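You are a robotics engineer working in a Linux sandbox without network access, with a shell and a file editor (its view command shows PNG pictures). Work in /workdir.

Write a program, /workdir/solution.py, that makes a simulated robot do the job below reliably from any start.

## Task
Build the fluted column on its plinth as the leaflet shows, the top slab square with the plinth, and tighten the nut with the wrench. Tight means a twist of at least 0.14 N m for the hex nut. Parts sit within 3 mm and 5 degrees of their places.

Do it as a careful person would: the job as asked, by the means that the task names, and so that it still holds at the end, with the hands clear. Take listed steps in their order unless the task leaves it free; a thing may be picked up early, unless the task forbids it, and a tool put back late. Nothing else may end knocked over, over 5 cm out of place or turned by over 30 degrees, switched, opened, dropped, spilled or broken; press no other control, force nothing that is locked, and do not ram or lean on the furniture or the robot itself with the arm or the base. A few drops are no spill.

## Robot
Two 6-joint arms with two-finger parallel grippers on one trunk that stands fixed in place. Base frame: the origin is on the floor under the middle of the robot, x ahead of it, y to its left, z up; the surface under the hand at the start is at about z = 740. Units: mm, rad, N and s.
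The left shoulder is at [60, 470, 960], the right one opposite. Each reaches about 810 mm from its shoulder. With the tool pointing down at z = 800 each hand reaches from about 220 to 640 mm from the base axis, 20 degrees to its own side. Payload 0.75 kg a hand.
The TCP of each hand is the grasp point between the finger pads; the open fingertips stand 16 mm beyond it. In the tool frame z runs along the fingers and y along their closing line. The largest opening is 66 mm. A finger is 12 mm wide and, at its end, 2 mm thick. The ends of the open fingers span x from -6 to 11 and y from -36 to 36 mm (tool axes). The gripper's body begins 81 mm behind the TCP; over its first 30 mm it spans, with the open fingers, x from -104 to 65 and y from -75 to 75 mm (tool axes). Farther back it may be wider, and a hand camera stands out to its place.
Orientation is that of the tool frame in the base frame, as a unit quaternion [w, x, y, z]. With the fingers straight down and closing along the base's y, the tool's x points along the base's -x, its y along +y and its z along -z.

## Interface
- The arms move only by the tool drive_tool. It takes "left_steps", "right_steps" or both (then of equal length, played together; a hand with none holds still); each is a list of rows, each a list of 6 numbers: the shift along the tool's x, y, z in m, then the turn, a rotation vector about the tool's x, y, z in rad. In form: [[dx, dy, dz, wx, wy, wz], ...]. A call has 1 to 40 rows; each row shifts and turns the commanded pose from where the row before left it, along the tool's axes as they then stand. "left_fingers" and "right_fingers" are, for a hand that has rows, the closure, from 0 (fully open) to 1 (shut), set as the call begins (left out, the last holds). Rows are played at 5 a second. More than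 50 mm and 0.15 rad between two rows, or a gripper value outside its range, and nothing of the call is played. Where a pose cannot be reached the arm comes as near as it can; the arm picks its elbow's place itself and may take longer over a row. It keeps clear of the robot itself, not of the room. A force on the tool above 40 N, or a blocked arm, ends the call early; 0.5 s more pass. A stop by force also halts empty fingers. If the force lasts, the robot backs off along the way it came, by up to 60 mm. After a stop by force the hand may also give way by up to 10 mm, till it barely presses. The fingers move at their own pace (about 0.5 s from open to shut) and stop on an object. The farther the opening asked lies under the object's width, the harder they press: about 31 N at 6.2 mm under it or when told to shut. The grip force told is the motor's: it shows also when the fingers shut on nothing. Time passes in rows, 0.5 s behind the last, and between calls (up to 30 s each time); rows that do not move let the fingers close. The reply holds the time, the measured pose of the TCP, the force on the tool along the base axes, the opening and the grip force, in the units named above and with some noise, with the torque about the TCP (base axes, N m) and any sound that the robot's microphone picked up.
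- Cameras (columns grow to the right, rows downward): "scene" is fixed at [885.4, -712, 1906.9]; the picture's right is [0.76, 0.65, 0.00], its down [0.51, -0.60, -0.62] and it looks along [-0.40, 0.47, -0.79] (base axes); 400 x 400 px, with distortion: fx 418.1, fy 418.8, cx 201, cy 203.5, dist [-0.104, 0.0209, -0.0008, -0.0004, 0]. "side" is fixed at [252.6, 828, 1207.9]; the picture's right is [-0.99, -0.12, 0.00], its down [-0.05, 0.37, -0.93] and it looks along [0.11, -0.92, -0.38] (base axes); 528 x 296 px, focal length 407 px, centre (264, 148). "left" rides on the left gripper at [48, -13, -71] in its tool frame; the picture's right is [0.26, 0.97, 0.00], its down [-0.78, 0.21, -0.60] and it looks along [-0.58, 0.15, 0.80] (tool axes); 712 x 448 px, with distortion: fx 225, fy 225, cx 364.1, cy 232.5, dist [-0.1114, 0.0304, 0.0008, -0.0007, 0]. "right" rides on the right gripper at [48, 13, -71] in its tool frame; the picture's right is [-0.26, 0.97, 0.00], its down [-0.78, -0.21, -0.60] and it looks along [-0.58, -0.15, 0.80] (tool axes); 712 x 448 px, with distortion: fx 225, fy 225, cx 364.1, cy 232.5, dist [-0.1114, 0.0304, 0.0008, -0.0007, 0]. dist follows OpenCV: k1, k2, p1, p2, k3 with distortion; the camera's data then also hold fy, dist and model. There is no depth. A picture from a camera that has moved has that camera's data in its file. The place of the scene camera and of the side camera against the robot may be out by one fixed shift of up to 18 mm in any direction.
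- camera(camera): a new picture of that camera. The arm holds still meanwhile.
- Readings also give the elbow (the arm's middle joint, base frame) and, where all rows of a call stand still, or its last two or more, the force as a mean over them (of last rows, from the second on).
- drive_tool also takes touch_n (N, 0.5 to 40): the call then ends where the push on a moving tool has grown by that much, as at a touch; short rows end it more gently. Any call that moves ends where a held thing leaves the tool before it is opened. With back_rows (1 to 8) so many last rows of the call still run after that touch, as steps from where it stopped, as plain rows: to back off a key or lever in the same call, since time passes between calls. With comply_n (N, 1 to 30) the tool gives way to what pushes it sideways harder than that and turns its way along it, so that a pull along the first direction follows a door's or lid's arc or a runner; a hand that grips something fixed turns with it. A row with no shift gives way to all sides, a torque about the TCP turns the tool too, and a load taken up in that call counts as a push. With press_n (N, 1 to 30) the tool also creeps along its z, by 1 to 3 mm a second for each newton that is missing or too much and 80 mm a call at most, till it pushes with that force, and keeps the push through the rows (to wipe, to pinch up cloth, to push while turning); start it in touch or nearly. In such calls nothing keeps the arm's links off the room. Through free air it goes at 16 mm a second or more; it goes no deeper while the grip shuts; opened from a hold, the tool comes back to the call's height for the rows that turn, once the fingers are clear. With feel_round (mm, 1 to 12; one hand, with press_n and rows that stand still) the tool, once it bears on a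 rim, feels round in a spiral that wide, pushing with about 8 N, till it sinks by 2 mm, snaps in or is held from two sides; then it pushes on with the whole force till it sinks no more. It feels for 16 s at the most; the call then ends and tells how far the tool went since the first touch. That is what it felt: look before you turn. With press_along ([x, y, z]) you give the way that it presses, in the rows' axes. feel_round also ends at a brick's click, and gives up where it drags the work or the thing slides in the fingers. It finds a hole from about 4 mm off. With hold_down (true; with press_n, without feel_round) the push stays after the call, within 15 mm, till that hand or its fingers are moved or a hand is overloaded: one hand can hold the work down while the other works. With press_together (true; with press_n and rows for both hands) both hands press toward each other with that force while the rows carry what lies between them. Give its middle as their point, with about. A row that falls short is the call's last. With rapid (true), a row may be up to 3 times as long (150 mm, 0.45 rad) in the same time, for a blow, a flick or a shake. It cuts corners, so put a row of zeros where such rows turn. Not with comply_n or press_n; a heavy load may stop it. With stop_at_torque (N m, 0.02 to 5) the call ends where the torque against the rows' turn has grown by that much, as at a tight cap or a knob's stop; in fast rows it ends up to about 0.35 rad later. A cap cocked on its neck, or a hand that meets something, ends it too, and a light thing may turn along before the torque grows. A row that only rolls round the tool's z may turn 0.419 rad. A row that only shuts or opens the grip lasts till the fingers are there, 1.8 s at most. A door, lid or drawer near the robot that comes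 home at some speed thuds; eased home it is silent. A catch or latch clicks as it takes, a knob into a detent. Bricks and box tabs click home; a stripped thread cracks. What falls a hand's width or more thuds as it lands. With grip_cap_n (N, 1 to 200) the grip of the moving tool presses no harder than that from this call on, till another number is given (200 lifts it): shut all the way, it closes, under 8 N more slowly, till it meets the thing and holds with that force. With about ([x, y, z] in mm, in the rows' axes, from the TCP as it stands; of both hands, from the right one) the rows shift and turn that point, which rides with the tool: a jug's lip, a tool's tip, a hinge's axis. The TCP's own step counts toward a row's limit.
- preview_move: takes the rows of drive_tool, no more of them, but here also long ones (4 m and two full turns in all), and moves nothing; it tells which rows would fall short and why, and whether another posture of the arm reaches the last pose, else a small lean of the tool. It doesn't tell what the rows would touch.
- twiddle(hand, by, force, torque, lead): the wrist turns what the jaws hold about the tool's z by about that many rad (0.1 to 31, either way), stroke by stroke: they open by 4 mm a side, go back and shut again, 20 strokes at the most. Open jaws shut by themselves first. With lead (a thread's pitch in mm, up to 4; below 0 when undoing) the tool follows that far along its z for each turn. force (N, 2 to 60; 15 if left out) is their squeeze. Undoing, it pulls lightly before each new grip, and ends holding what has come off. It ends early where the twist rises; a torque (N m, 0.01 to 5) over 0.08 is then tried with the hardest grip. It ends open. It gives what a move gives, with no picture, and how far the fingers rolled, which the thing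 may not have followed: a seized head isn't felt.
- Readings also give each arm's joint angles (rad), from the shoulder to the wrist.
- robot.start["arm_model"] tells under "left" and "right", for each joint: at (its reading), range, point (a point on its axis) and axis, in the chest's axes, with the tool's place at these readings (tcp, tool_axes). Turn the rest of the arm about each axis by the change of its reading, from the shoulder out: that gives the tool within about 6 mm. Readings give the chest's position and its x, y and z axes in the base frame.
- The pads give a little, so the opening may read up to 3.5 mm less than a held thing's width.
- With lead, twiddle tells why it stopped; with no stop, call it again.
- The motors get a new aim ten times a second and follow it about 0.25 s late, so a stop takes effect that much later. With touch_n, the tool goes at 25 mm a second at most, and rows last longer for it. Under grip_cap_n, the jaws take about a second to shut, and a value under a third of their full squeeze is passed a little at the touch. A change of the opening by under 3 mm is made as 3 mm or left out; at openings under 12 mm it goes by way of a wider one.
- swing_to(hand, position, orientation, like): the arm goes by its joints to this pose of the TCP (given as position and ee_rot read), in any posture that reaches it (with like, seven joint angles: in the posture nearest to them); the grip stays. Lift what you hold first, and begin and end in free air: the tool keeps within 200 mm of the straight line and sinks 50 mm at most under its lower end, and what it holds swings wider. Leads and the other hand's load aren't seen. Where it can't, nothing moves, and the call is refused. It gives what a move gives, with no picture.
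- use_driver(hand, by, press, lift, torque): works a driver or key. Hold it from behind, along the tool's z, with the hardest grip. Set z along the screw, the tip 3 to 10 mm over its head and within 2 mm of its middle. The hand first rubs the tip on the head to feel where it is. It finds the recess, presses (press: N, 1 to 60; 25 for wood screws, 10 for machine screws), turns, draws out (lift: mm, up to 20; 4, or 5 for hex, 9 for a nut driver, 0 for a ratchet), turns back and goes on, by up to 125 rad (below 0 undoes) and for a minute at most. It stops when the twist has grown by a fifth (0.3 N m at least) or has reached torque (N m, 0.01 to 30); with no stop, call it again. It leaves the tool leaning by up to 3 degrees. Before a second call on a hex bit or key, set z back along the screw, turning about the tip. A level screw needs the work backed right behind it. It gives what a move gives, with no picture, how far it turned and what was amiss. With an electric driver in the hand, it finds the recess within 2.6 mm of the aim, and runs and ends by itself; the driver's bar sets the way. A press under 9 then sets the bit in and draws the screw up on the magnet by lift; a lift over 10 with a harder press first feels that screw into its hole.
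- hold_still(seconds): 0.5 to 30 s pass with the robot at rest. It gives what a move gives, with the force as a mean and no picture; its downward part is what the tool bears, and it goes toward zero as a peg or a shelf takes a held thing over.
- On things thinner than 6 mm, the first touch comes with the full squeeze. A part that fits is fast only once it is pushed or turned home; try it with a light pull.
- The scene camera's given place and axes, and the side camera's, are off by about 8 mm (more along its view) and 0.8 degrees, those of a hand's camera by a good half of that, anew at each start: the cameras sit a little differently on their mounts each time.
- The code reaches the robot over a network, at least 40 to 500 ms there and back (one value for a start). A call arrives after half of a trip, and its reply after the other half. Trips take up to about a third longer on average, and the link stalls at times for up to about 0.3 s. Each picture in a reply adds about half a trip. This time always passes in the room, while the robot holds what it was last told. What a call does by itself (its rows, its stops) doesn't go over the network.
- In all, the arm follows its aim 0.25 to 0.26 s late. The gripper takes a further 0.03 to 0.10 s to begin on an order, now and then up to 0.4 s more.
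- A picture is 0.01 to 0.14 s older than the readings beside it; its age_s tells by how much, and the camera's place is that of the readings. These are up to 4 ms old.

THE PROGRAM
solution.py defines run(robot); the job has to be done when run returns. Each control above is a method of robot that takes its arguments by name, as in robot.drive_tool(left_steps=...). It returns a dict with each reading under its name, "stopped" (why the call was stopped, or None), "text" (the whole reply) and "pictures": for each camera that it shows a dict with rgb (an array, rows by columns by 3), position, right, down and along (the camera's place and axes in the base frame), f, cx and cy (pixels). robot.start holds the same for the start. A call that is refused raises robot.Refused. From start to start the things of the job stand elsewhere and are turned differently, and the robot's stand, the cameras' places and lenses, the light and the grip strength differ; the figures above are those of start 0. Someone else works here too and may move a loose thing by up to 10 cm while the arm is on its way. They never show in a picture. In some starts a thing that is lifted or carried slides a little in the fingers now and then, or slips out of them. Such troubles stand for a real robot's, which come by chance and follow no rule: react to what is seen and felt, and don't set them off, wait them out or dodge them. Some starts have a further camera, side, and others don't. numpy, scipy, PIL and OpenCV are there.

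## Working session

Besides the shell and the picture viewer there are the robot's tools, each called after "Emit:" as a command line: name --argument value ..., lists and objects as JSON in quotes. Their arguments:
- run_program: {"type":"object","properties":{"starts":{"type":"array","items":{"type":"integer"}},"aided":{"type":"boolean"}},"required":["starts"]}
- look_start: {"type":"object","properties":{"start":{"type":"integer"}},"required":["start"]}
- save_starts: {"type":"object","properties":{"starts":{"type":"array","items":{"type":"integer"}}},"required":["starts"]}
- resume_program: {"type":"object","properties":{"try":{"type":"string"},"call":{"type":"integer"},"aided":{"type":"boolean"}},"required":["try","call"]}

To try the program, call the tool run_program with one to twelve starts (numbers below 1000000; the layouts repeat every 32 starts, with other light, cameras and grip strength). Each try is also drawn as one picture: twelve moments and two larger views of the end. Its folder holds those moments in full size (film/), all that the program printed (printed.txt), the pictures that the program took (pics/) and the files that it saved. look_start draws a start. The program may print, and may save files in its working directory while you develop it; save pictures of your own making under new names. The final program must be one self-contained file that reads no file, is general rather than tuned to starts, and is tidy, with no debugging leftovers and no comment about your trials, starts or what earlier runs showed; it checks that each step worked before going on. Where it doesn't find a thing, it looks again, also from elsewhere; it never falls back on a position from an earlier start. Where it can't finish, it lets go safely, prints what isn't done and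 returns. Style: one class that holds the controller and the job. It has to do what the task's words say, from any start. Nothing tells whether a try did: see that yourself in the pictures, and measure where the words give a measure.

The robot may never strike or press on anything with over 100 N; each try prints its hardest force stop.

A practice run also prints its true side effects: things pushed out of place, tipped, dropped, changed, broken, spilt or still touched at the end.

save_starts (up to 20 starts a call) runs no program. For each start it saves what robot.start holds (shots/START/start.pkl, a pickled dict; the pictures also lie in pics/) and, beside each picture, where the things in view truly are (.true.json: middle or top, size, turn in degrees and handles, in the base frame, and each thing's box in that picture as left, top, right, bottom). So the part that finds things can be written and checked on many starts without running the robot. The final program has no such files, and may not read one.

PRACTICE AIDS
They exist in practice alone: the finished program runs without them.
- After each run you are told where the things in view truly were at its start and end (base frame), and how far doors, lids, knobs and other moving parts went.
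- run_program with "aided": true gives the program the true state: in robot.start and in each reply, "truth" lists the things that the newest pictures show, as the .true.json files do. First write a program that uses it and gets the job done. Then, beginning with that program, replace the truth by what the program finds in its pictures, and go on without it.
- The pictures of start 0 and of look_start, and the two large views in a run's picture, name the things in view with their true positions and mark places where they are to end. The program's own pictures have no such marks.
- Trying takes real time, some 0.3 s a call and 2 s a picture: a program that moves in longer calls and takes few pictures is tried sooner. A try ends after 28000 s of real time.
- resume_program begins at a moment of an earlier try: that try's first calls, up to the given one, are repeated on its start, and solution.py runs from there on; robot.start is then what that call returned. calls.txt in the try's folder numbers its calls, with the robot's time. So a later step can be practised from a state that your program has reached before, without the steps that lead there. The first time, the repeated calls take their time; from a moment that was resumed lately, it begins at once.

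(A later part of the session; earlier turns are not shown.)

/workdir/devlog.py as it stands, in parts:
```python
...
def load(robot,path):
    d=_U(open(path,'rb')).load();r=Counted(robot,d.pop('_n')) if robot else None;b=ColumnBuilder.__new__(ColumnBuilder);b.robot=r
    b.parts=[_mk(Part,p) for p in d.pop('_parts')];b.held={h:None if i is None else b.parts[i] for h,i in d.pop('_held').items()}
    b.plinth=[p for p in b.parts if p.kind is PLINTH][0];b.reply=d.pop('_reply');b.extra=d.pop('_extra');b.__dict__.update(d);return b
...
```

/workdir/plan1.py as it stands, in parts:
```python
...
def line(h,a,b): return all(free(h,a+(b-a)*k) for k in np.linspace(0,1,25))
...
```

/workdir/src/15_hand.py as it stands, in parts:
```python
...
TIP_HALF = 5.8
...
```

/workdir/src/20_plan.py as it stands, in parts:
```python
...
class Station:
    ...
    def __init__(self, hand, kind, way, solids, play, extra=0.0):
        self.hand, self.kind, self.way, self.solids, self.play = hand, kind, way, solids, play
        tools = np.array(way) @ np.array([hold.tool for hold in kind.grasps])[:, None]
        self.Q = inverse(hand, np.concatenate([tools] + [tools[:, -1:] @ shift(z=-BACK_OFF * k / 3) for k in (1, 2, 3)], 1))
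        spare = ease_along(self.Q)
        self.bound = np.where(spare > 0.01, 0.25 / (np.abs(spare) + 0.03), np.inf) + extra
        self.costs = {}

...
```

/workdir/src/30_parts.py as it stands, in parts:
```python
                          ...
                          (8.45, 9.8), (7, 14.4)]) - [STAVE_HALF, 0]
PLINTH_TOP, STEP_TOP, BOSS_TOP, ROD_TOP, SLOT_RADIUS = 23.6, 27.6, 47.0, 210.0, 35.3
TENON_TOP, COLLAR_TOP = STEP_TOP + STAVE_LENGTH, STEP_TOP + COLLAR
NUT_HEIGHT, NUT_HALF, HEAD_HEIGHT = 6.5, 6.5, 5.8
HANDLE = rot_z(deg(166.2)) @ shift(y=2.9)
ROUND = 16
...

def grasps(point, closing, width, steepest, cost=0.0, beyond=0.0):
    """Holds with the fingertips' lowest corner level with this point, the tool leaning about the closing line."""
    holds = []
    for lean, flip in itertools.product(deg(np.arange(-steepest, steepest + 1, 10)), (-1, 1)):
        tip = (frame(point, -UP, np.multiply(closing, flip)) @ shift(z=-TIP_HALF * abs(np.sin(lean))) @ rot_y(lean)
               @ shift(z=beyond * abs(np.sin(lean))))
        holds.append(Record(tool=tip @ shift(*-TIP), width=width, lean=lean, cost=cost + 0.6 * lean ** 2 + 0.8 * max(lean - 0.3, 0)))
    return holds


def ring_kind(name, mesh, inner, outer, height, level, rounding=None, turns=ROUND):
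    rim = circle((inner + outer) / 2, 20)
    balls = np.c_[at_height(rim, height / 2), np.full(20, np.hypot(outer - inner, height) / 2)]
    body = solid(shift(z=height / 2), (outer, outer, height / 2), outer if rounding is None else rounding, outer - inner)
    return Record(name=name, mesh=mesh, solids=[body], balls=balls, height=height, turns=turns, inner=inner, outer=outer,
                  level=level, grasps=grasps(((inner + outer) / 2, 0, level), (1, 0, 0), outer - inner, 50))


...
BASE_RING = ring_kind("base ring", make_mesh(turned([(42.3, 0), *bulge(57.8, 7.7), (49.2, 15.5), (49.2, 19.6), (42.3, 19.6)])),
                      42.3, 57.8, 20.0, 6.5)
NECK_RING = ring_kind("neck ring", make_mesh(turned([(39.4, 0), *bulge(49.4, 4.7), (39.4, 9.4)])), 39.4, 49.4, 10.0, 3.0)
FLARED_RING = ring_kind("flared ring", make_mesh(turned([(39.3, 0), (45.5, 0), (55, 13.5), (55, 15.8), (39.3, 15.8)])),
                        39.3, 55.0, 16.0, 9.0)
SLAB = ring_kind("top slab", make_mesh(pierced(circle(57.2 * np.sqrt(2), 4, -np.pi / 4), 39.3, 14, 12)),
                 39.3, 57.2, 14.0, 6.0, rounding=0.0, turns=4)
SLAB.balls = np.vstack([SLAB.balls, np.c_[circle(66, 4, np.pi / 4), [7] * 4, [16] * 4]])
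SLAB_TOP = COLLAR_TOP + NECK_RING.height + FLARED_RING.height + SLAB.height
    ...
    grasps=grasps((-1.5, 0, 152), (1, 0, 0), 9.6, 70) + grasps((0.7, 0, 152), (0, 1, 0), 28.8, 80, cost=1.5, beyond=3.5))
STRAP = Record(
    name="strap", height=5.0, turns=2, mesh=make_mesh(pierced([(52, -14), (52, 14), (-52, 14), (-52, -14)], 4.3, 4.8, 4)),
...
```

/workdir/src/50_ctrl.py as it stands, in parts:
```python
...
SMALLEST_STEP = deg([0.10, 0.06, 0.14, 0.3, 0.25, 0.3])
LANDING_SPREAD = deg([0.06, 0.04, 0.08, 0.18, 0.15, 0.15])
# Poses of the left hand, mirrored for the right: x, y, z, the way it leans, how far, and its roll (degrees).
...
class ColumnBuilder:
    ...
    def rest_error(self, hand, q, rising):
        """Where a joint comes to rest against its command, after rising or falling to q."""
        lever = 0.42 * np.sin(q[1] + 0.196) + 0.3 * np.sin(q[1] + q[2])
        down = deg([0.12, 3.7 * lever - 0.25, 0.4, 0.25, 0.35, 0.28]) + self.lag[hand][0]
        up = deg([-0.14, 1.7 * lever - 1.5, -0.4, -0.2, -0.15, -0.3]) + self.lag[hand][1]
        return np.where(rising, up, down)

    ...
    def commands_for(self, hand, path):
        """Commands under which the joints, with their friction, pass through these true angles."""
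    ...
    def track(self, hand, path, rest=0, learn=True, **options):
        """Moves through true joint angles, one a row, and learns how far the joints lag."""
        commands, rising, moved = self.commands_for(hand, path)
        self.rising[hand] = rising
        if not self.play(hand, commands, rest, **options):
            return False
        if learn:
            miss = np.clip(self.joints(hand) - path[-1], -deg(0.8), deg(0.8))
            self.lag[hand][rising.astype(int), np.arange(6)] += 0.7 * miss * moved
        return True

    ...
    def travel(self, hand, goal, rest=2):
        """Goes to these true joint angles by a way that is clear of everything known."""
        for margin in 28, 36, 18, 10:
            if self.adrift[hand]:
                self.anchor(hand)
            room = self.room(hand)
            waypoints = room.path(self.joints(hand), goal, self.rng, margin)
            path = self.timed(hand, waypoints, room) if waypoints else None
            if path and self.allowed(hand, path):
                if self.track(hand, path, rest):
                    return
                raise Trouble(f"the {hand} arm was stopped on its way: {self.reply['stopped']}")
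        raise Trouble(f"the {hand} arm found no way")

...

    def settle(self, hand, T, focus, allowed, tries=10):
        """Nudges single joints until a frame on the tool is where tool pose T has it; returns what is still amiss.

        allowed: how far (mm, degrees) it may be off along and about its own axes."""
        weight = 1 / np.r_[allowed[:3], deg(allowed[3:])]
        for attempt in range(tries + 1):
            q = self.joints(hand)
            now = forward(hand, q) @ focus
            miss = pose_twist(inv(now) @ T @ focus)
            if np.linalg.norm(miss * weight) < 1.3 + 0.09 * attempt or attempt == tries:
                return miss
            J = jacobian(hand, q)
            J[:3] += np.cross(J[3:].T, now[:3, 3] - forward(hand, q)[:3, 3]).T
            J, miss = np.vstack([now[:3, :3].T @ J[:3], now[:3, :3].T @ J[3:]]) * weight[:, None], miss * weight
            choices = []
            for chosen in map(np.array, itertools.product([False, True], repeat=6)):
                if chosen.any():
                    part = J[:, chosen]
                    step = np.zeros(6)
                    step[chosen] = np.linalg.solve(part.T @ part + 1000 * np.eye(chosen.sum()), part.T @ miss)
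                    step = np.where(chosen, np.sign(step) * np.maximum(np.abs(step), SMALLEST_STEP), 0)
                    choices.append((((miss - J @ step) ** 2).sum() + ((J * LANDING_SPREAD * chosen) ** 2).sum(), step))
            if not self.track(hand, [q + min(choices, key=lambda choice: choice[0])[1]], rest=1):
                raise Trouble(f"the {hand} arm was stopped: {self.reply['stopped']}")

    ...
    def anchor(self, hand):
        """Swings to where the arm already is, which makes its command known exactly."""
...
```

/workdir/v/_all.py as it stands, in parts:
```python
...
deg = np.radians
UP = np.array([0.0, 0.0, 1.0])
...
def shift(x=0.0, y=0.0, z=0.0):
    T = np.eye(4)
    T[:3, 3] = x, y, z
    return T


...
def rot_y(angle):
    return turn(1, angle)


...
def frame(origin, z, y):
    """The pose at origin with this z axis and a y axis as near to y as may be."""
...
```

```bash
cd /workdir && cp -r src src_011 && python3 - <<'E'
import re
def sub(f,a,b,n=1):
    s=open(f).read();assert s.count(a)>=1,(f,a);open(f,'w').write(s.replace(a,b) if n==0 else s.replace(a,b,n))
P='src/30_parts.py'
sub(P,'23.6, 27.6, 47.0, 210.0, 35.3','24.0, 28.0, 47.0, 210.0, 35.3')
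sub(P,"NUT_HEIGHT, NUT_HALF, HEAD_HEIGHT = 6.5, 6.5, 5.8","NUT_HEIGHT, NUT_HALF, PITCH, HEAD_HEIGHT = 6.5, 6.5, 1.25, 5.8")
sub(P,'''def grasps(point, closing, width, steepest, cost=0.0, beyond=0.0):
    """Holds with the fingertips' lowest corner level with this point, the tool leaning about the closing line."""
    holds = []
    for lean, flip in itertools.product(deg(np.arange(-steepest, steepest + 1, 10)), (-1, 1)):
        tip = (frame(point, -UP, np.multiply(closing, flip)) @ shift(z=-TIP_HALF * abs(np.sin(lean))) @ rot_y(lean)
               @ shift(z=beyond * abs(np.sin(lean))))
''','''def grasps(point, closing, width, steepest, cost=0.0, beyond=0.0, lowest=None):
    """Holds with the fingertips at this point, the tool leaning about the closing line.

    Their lower corner goes no deeper than the level lowest, which is the point's unless given."""
    holds = []
    for lean, flip in itertools.product(deg(np.arange(-steepest, steepest + 1, 10)), (-1, 1)):
        rise = max(TIP_HALF * abs(np.sin(lean)) - (0 if lowest is None else point[2] - lowest), 0)
        tip = frame(point, -UP, np.multiply(closing, flip)) @ shift(z=-rise) @ rot_y(lean) @ shift(z=beyond * abs(np.sin(lean)))
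''')
sub(P,"def ring_kind(name, mesh, inner, outer, height, level, rounding=None, turns=ROUND):","def ring_kind(name, mesh, inner, outer, height, level, lowest, rounding=None, turns=ROUND):")
sub(P,"level=level, grasps=grasps(((inner + outer) / 2, 0, level), (1, 0, 0), outer - inner, 50))","grasps=grasps(((inner + outer) / 2, 0, level), (1, 0, 0), outer - inner, 50, lowest=lowest))")
sub(P,"42.3, 57.8, 20.0, 6.5)","42.3, 57.8, 20.0, 4.0, 2.0)")
sub(P,"39.4, 49.4, 10.0, 3.0)","39.4, 49.4, 10.0, 2.5, 1.8)")
sub(P,"39.3, 55.0, 16.0, 9.0)","39.3, 55.0, 16.0, 9.0, 7.0)")
sub(P,"39.3, 57.2, 14.0, 6.0, rounding","39.3, 57.2, 14.0, 6.0, 5.0, rounding")
sub(P,"STRAP = Record(","STRAP_TOP = SLAB_TOP + 5\nSTRAP = Record(")
C='src/50_ctrl.py'
sub(C,'''        lever = 0.42 * np.sin(q[1] + 0.196) + 0.3 * np.sin(q[1] + q[2])
        down = deg([0.12, 3.7 * lever - 0.25, 0.4, 0.25, 0.35, 0.28]) + self.lag[hand][0]
        up = deg([-0.14, 1.7 * lever - 1.5, -0.4, -0.2, -0.15, -0.3]) + self.lag[hand][1]
''','''        forearm = np.sin(q[1] + q[2])
        lever = 0.42 * np.sin(q[1] + 0.196) + 0.3 * forearm
        down = deg([0.12, 4.83 * lever - 0.13, 0.86 * forearm, 0.27, 0.26, 0.14]) + self.lag[hand][0]
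        up = deg([-0.2, 1.37 * lever - 0.48, 0.48 * forearm - 0.44, -0.21, -0.16, -0.22]) + self.lag[hand][1]
''')
sub(C,'''        commands, rising, moved = self.commands_for(hand, path)
        self.rising[hand] = rising
''','''        if self.adrift[hand]:
            self.anchor(hand)
        commands, rising, moved = self.commands_for(hand, path)
        self.rising[hand] = rising
''')
sub(C,'''            self.lag[hand][rising.astype(int), np.arange(6)] += 0.7 * miss * moved
''','''            self.lag[hand][rising.astype(int), np.arange(6)] += 0.35 * miss * moved
            self.lag[hand] = np.clip(self.lag[hand], -MOST_LAG, MOST_LAG)
''')
sub(C,"LANDING_SPREAD = ","MOST_LAG = deg([0.3, 0.7, 0.7, 0.6, 0.6, 0.6])\nLANDING_SPREAD = ")
sub(C,"def settle(self, hand, T, focus, allowed, tries=10):","def settle(self, hand, T, focus, allowed, tries=10, learn=True):")
sub(C,"key=lambda choice: choice[0])[1]], rest=1):","key=lambda choice: choice[0])[1]], 1, learn):")
sub('src/20_plan.py',"        self.bound = np.where(spare > 0.01, 0.25 / (np.abs(spare) + 0.03), np.inf) + extra","        stretch = 0.2 / np.sin(np.maximum(np.nan_to_num(self.Q[:, len(way) - 1, 2]) - 0.196, 0.1) / 2)\n        self.bound = np.where(spare > 0.01, 0.25 / (np.abs(spare) + 0.03) + stretch, np.inf) + extra")
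E
grep -h "tilt" shots/*/pics/000_scene.true.json | head -3; python3 - <<'E'
import json,glob
for n in range(32):
    L={}
    for f in glob.glob(f'/workdir/shots/{n}/pics/*.true.json'):
        for t in json.load(open(f))['things']: L[t['name'],tuple(t['centre'])]=t
    print(n,len(L),[(t['name'],t['tilt'],t['foot_top_z']) for t in L.values() if t['tilt']>1 or t['foot_top_z'][0]>746 and t['name']!='spanner'])
E
cat runs/011_start52/log.txt | tail -30; cat runs/011_start45/log.txt | head -20
```

```text
{"time_s": 0.0, "things": [{"name": "fluted stave", "centre": [342.0, 331.0, 821.0], "size": [13.0, 32.0, 162.0], "yaw": -73.0, "tilt": 0, "foot_top_z": [740.0, 902.0], "box": [257, 127, 271, 162]}, {"name": "fluted stave", "centre": [689.0, 142.0, 821.0], "size": [13.0, 32.0, 162.0], "yaw": -128.0, "tilt": 0, "foot_top_z": [740.0, 902.0], "box": [312, 206, 329, 243]}, {"name": "fluted stave", "centre": [610.0, 189.0, 821.0], "size": [13.0, 32.0, 162.0], "yaw": -12.0, "tilt": 0, "foot_top_z": [740.0, 902.0], "box": [298, 185, 314, 222]}, {"name": "fluted stave", "centre": [578.0, 0.0, 821.0], "size": [13.0, 32.0, 162.0], "yaw": -69.0, "tilt": 0, "foot_top_z": [740.0, 902.0], "box": [259, 217, 274, 251]}, {"name": "fluted stave", "centre": [394.0, 120.0, 821.0], "size": [13.0, 32.0, 162.0], "yaw": 58.0, "tilt": 0, "foot_top_z": [740.0, 902.0], "box": [237, 165, 245, 203]}, {"name": "fluted stave", "centre": [589.0, 57.0, 821.0], "size": [13.0, 32.0, 162.0], "yaw": -12.0, "tilt": 0, "foot_top_z": [740.0, 902.0], "box": [272, 207, 286, 242]}, {"name": "fluted stave", "centre": [524.0, 129.0, 821.0], "size": [13.0, 32.0, 162.0], "yaw": 25.0, "tilt": 0, "foot_top_z": [740.0, 902.0], "box": [269, 183, 279, 219]}, {"name": "fluted stave", "centre": [222.0, 185.0, 821.0], "size":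 [13.0, 32.0, 162.0], "yaw": -141.0, "tilt": 0, "foot_top_z": [740.0, 902.0], "box": [212, 133, 217, 170]}, {"name": "base ring", "centre": [310.0, -182.0, 750.0], "size": [115.0, 115.0, 20.0], "yaw": 168.0, "tilt": 0, "foot_top_z": [740.0, 760.0], "box": [148, 225, 183, 255]}, {"name": "thin neck ring", "centre": [266.0, -355.0, 745.0], "size": [98.0, 98.0, 10.0], "yaw": -161.0, "tilt": 0, "foot_top_z": [740.0, 750.0], "box": [103, 254, 134, 282]}, {"name": "flared ring", "centre": [471.0, -191.0, 748.0], "size": [110.0, 110.0, 16.0], "yaw": -154.0, "tilt": 0, "foot_top_z": [740.0, 756.0], "box": [184, 253, 218, 284]}, {"name": "square top slab", "centre": [460.0, -406.0, 747.0], "size": [114.0, 114.0, 14.0], "yaw": 33.0, "tilt": 0, "foot_top_z": [740.0, 754.0], "box": [128, 295, 174, 337]}, {"name": "steel strap", "centre": [285.0, 40.0, 759.0], "size": [104.0, 28.0, 5.0], "yaw": -90.0, "tilt": 0, "foot_top_z": [757.0, 762.0], "box": [191, 184, 215, 205]}, {"name": "hex nut", "centre": [296.0, -43.0, 748.0], "size": [13.0, 15.0, 6.0], "yaw": -85.0, "tilt": 0, "foot_top_z": [745.0, 751.0]}, {"name": "spanner", "centre": [235.0, 40.0, 759.0], "size": [174.0, 30.0, 9.0], "yaw": -90.0, "tilt": 2, "foot_top_z": [754.0, 764.0], "handles": [[234.0, 39.0, 759.0]], "box": [174, 172, 209, 203]}, {"name": "column plinth", "centre": [415.0, -10.0, 845.0], "size": [120.0, 120.0, 210.0], "yaw": -90.0, "tilt": 0, "foot_top_z": [740.0, 949.0], "box": [198, 184, 248, 246]}]}
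{"time_s": 0.0, "things": [{"name": "fluted stave", "centre": [395.0, 399.0, 821.0], "size": [13.0, 32.0, 162.0], "yaw": -37.0, "tilt": 0, "foot_top_z": [740.0, 902.0], "box": [172, 138, 179, 175]}, {"name": "fluted stave", "centre": [306.0, 589.0, 821.0], "size": [13.0, 32.0, 162.0], "yaw": -93.0, "tilt": 0, "foot_top_z": [740.0, 902.0], "box": [127, 114, 141, 147]}, {"name": "fluted stave", "centre": [271.0, 489.0, 821.0], "size": [13.0, 32.0, 162.0], "yaw": -152.0, "tilt": 0, "foot_top_z": [740.0, 902.0], "box": [128, 134, 138, 169]}, {"name": "fluted stave", "centre": [656.0, 388.0, 821.0], "size": [13.0, 32.0, 162.0], "yaw": -16.0, "tilt": 0, "foot_top_z": [740.0, 902.0], "box": [237, 117, 244, 154]}, {"name": "fluted stave", "centre": [536.0, 362.0, 821.0], "size": [13.0, 32.0, 162.0], "yaw": -101.0, "tilt": 0, "foot_top_z": [740.0, 902.0], "box": [211, 133, 220, 167]}, {"name": "fluted stave", "centre": [470.0, 341.0, 821.0], "size": [13.0, 32.0, 162.0], "yaw": -105.0, "tilt": 0, "foot_top_z": [740.0, 902.0], "box": [198, 143, 206, 177]}, {"name": "fluted stave", "centre": [237.0, 201.0, 821.0], "size": [13.0, 32.0, 162.0], "yaw": -14.0, "tilt": 0, "foot_top_z": [740.0, 902.0], "box": [151, 197, 161, 232]}, {"name": "fluted stave", "centre": [272.0, 423.0, 821.0], "size": [13.0, 32.0, 162.0], "yaw": 60.0, "tilt": 0, "foot_top_z": [740.0, 902.0], "box": [134, 148, 148, 180]}, {"name": "base ring", "centre": [332.0, -4.0, 750.0], "size": [115.0, 115.0, 20.0], "yaw": 112.0, "tilt": 0, "foot_top_z": [740.0, 760.0], "box": [202, 248, 229, 281]}, {"name": "thin neck ring", "centre": [331.0, -181.0, 745.0], "size": [98.0, 98.0, 10.0], "yaw": 73.0, "tilt": 0, "foot_top_z": [740.0, 750.0], "box": [221, 296, 255, 328]}, {"name": "flared ring", "centre": [557.0, 42.0, 748.0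], "size": [110.0, 110.0, 16.0], "yaw": 64.0, "tilt": 0, "foot_top_z": [740.0, 756.0], "box": [248, 212, 280, 240]}, {"name": "square top slab", "centre": [511.0, -167.0, 747.0], "size": [114.0, 114.0, 14.0], "yaw": 7.0, "tilt": 0, "foot_top_z": [740.0, 754.0], "box": [260, 260, 312, 308]}, {"name": "steel strap", "centre": [335.0, 294.0, 759.0], "size": [104.0, 28.0, 5.0], "yaw": -91.0, "tilt": 0, "foot_top_z": [757.0, 762.0], "box": [164, 183, 175, 198]}, {"name": "hex nut", "centre": [346.0, 194.0, 753.0], "size": [13.0, 15.0, 6.0], "yaw": -90.0, "tilt": 57, "foot_top_z": [744.0, 761.0]}, {"name": "spanner", "centre": [285.0, 290.0, 759.0], "size": [174.0, 30.0, 9.0], "yaw": -90.0, "tilt": 2, "foot_top_z": [754.0, 764.0], "handles": [[284.0, 289.0, 759.0]], "box": [150, 182, 170, 221]}, {"name": "column plinth", "centre": [465.0, 240.0, 845.0], "size": [120.0, 120.0, 210.0], "yaw": -90.0, "tilt": 0, "foot_top_z": [740.0, 949.0], "box": [201, 155, 236, 211]}]}
{"time_s": 0.0, "things": [{"name": "fluted stave", "centre": [555.0, 174.0, 821.0], "size": [13.0, 32.0, 162.0], "yaw": 135.0, "tilt": 0, "foot_top_z": [740.0, 902.0], "box": [222, 109, 230, 141]}, {"name": "fluted stave", "centre": [340.0, 151.0, 826.0], "size": [13.0, 32.0, 162.0], "yaw": 159.0, "tilt": 0, "foot_top_z": [745.0, 907.0], "box": [158, 132, 165, 175]}, {"name": "fluted stave", "centre": [260.0, 332.0, 821.0], "size": [13.0, 32.0, 162.0], "yaw": -64.0, "tilt": 0, "foot_top_z": [740.0, 902.0], "box": [111, 100, 124, 143]}, {"name": "fluted stave", "centre": [389.0, 185.0, 821.0], "size": [13.0, 32.0, 162.0], "yaw": 40.0, "tilt": 0, "foot_top_z": [740.0, 902.0], "box": [167, 123, 180, 164]}, {"name": "fluted stave", "centre": [256.0, 250.0, 821.0], "size": [13.0, 32.0, 162.0], "yaw": 69.0, "tilt": 0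, "foot_top_z": [740.0, 902.0], "box": [117, 121, 134, 159]}, {"name": "fluted stave", "centre": [604.0, 260.0, 821.0], "size": [13.0, 32.0, 162.0], "yaw": -14.0, "tilt": 0, "foot_top_z": [740.0, 902.0], "box": [226, 87, 231, 130]}, {"name": "fluted stave", "centre": [583.0, 35.0, 821.0], "size": [13.0, 32.0, 162.0], "yaw": 152.0, "tilt": 0, "foot_top_z": [740.0, 902.0], "box": [248, 139, 257, 181]}, {"name": "fluted stave", "centre": [606.0, -66.0, 821.0], "size": [13.0, 32.0, 162.0], "yaw": -42.0, "tilt": 0, "foot_top_z": [740.0, 902.0], "box": [268, 162, 280, 204]}, {"name": "base ring", "centre": [311.0, -131.0, 750.0], "size": [115.0, 115.0, 20.0], "yaw": 115.0, "tilt": 0, "foot_top_z": [740.0, 760.0], "box": [177, 230, 206, 267]}, {"name": "thin neck ring", "centre": [313.0, -359.0, 745.0], "size": [98.0, 98.0, 10.0], "yaw": 34.0, "tilt": 0, "foot_top_z": [740.0, 750.0], "box": [198, 303, 237, 340]}, {"name": "flared ring", "centre": [493.0, -137.0, 748.0], "size": [110.0, 110.0, 16.0], "yaw": 15.0, "tilt": 0, "foot_top_z": [740.0, 756.0], "box": [227, 212, 266, 246]}, {"name": "square top slab", "centre": [477.0, -317.0, 747.0], "size": [114.0, 114.0, 14.0], "yaw": 164.0, "tilt": 0, "foot_top_z": [740.0, 754.0], "box": [244, 264, 295, 308]}, {"name": "steel strap", "centre": [402.0, -116.0, 742.0], "size": [104.0, 28.0, 5.0], "yaw": -66.0, "tilt": 0, "foot_top_z": [740.0, 745.0], "box": [198, 220, 231, 249]}, {"name": "hex nut", "centre": [325.0, 15.0, 748.0], "size": [13.0, 15.0, 6.0], "yaw": -101.0, "tilt": 0, "foot_top_z": [745.0, 751.0]}, {"name": "spanner", "centre": [285.0, 90.0, 759.0], "size": [174.0, 30.0, 9.0], "yaw": -90.0, "tilt": 2, "foot_top_z": [754.0, 764.0], "handles": [[284.0, 89.0, 759.0]], "box": [141, 167, 165, 212]}, {"name": "column plinth",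 "centre": [465.0, 40.0, 845.0], "size": [120.0, 120.0, 210.0], "yaw": -90.0, "tilt": 0, "foot_top_z": [740.0, 949.0], "box": [202, 140, 240, 209]}]}
0 16 [('steel strap', 0, [757.0, 762.0]), ('spanner', 2, [754.0, 764.0])]
1 16 [('steel strap', 0, [757.0, 762.0]), ('hex nut', 57, [744.0, 761.0]), ('spanner', 2, [754.0, 764.0])]
2 16 [('spanner', 2, [754.0, 764.0])]
3 16 [('spanner', 2, [754.0, 764.0])]
4 16 [('thin neck ring', 4, [738.0, 758.0]), ('spanner', 2, [754.0, 764.0])]
5 16 [('spanner', 2, [754.0, 764.0])]
6 16 [('steel strap', 0, [756.0, 761.0]), ('spanner', 2, [754.0, 764.0])]
7 16 [('steel strap', 17, [740.0, 776.0]), ('hex nut', 2, [757.0, 764.0]), ('spanner', 2, [754.0, 764.0])]
8 16 [('steel strap', 14, [740.0, 770.0]), ('spanner', 2, [754.0, 764.0])]
9 16 [('steel strap', 0, [756.0, 761.0]), ('spanner', 2, [754.0, 764.0])]
10 16 [('spanner', 2, [754.0, 764.0])]
11 16 [('fluted stave', 77, [739.0, 794.0]), ('fluted stave', 90, [740.0, 753.0]), ('spanner', 2, [754.0, 764.0])]
12 16 [('spanner', 2, [754.0, 764.0])]
13 16 [('steel strap', 15, [740.0, 773.0]), ('spanner', 2, [754.0, 764.0])]
14 16 [('spanner', 2, [754.0, 764.0])]
15 16 [('spanner', 2, [754.0, 764.0])]
16 16 [('spanner', 2, [754.0, 764.0])]
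17 16 [('hex nut', 51, [745.0, 759.0]), ('spanner', 2, [754.0, 764.0])]
18 16 [('spanner', 2, [754.0, 764.0])]
19 16 [('fluted stave', 90, [740.0, 753.0]), ('steel strap', 11, [745.0, 770.0]), ('spanner', 2, [754.0, 764.0])]
20 16 [('hex nut', 0, [757.0, 763.0])]
21 16 []
22 16 [('hex nut', 41, [744.0, 760.0]), ('spanner', 2, [754.0, 764.0])]
23 16 []
24 16 [('spanner', 2, [754.0, 764.0])]
25 16 [('spanner', 2, [754.0, 764.0])]
26 16 [('spanner', 2, [754.0, 764.0])]
27 16 [('spanner', 2, [754.0, 764.0])]
28 16 [('hex nut', 0, [757.0, 763.0]), ('spanner', 2, [754.0, 764.0])]
29 16 [('spanner', 2, [754.0, 764.0])]
30 16 [('spanner', 2, [754.0, 764.0])]
31 16 [('fluted stave', 90, [740.0, 753.0]), ('spanner', 2, [754.0, 764.0])]
 139   202s let_go  off [-0.6 -1.2  1.1  0.6  0.3 -0.2] TRUE [-26. -24. 109.] r35.4 az-137 yaw -135.0 tilt 0
 145   212s check   stave score 0.67 n116 moved [-1.1  0.6  0.2 -0.   0.  -0.2]
 149   219s take    stave right w9.6 lean -40 cost 3.6 width 8.5 at [557.  14. 738.]
 152   223s gauge   score 0.68 n122 doubt [0.3 0.8 0.3] moved [-0.   0.1  0.2 -0.  -0.2  0.7] local [0.1 1.1 0.1]
 153   225s guide   z49.1 calls 1 off [ 1.4 -0.4  0.5 -0.2 -0.  -0. ]
 155   228s guide   z49.1 calls 2 off [-0.1  0.6 -0.2  0.1  0.2 -0.4]
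 157   230s guide   z37.6 calls 2 off [-0.6 -0.1 -1.   0.3  0.1 -0.2]
 160   234s let_go  off [-0.1  0.1  1.1 -0.   0.   0.6] TRUE [ 36.  -1. 109.] r36.0 az-2 yaw 0.0 tilt 0
 166   243s check   stave score 0.62 n149 moved [-0.6  0.6 -0.2 -0.1 -0.1  0.7]
 174   254s take    stave left w9.6 lean -40 cost 3.7 width 8.7 at [463.  33. 738.]
 177   257s gauge   score 0.79 n127 doubt [0.2 0.8 0.3] moved [ 0.7 -0.1 -0.5 -0.  -0.2 -0.8] local [ 1.9 -2.9 -2.9]
 178   259s guide   z49.1 calls 1 off [-0.  -0.6  0.4 -0.1 -0.2 -0.1]
 182   263s guide   z49.1 calls 4 off [ 0.4 -0.8 -0.7  0.  -0.   0.5]
 189   271s guide   z37.6 calls 7 off [ 0.8  5.2 -5.   0.6  0.  -0.3]
 192   275s let_go  off [ 0.8  0.5  0.7 -0.3 -0.5 -0.6] TRUE [ 24.  26. 109.] r35.4 az47 yaw 44.0 tilt 0
 196   282s check   stave score 0.67 n161 moved [-1.1  1.   0.2 -0.   0.1  0.3]
 205   293s take    stave left w9.6 lean -50 cost 3.8 width 8.7 at [687. 129. 737.]
 208   301s gauge   score 0.72 n166 doubt [0.3 0.7 0.3] moved [-2.3  0.2  0.1  0.1  0.8  0.5] local [ 0.6 -3.4 -2.2]
 211   305s guide   z49.1 calls 3 off [-0.8  0.5 -0.5 -0.1  0.   0.2]
 218   312s guide   z49.1 calls 7 off [-0.4 -0.6 -1.3 -0.  -0.2  0.2]
 223   318s guide   z30.6 calls 5 off [ 0.2 -0.4 -0.6 -0.1  0.4 -0.3]
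 226   322s let_go  off [-0.6 -0.4  0.8  0.3  0.2 -0.6] TRUE [-35.   0. 109.] r35.0 az180 yaw 180.0 tilt 0
 230   329s check   stave score 0.77 n131 moved [-1.4 -0.3 -0.5 -0.2  0.2 -0.9]
 238   339s take    stave left w28.8 lean -30 cost 7.8 width 27.8 at [596.  66. 737.]
 241   346s gauge   score 0.67 n153 doubt [0.3 0.3 0.4] moved [-2.3  0.1 -0.5  0.1  0.7 -1.1] local [ 1.  -2.6 -2.8]
 245   352s guide   z49.1 calls 4 off [-2.4 -0.7  1.  -0.1  0.3  0.1]
 255   362s guide   z49.1 calls 10 off [-0.  -0.   1.5  0.1 -0.1 -0.1]
 260   367s guide   z37.6 calls 5 off [-0.5 -0.1  1.3 -0.2  0.2 -0.1]
 263   372s let_go  off [ 0.4 -0.3  1.5 -0.2  0.3  0.8] TRUE [-25.  25. 109.] r35.4 az135 yaw 135.0 tilt 0
cpu 15.158936352
plinth [466.21  39.05 736.75] -0.22305557095491468
  10    18s check   base ring score 0.74 n288 moved [-0.1 -0.7  0.7 -0.1  0.1  0.3]
   !! call 18 drive_tool stopped in row 5 (right hand): the held thing left the tool; the commanded pose is now the measured one []
  18    31s take    base ring right w15.5 lean -30 cost 3.5 width 0.0 at [ 332. -173.  739.]
cpu 3.300612052
```

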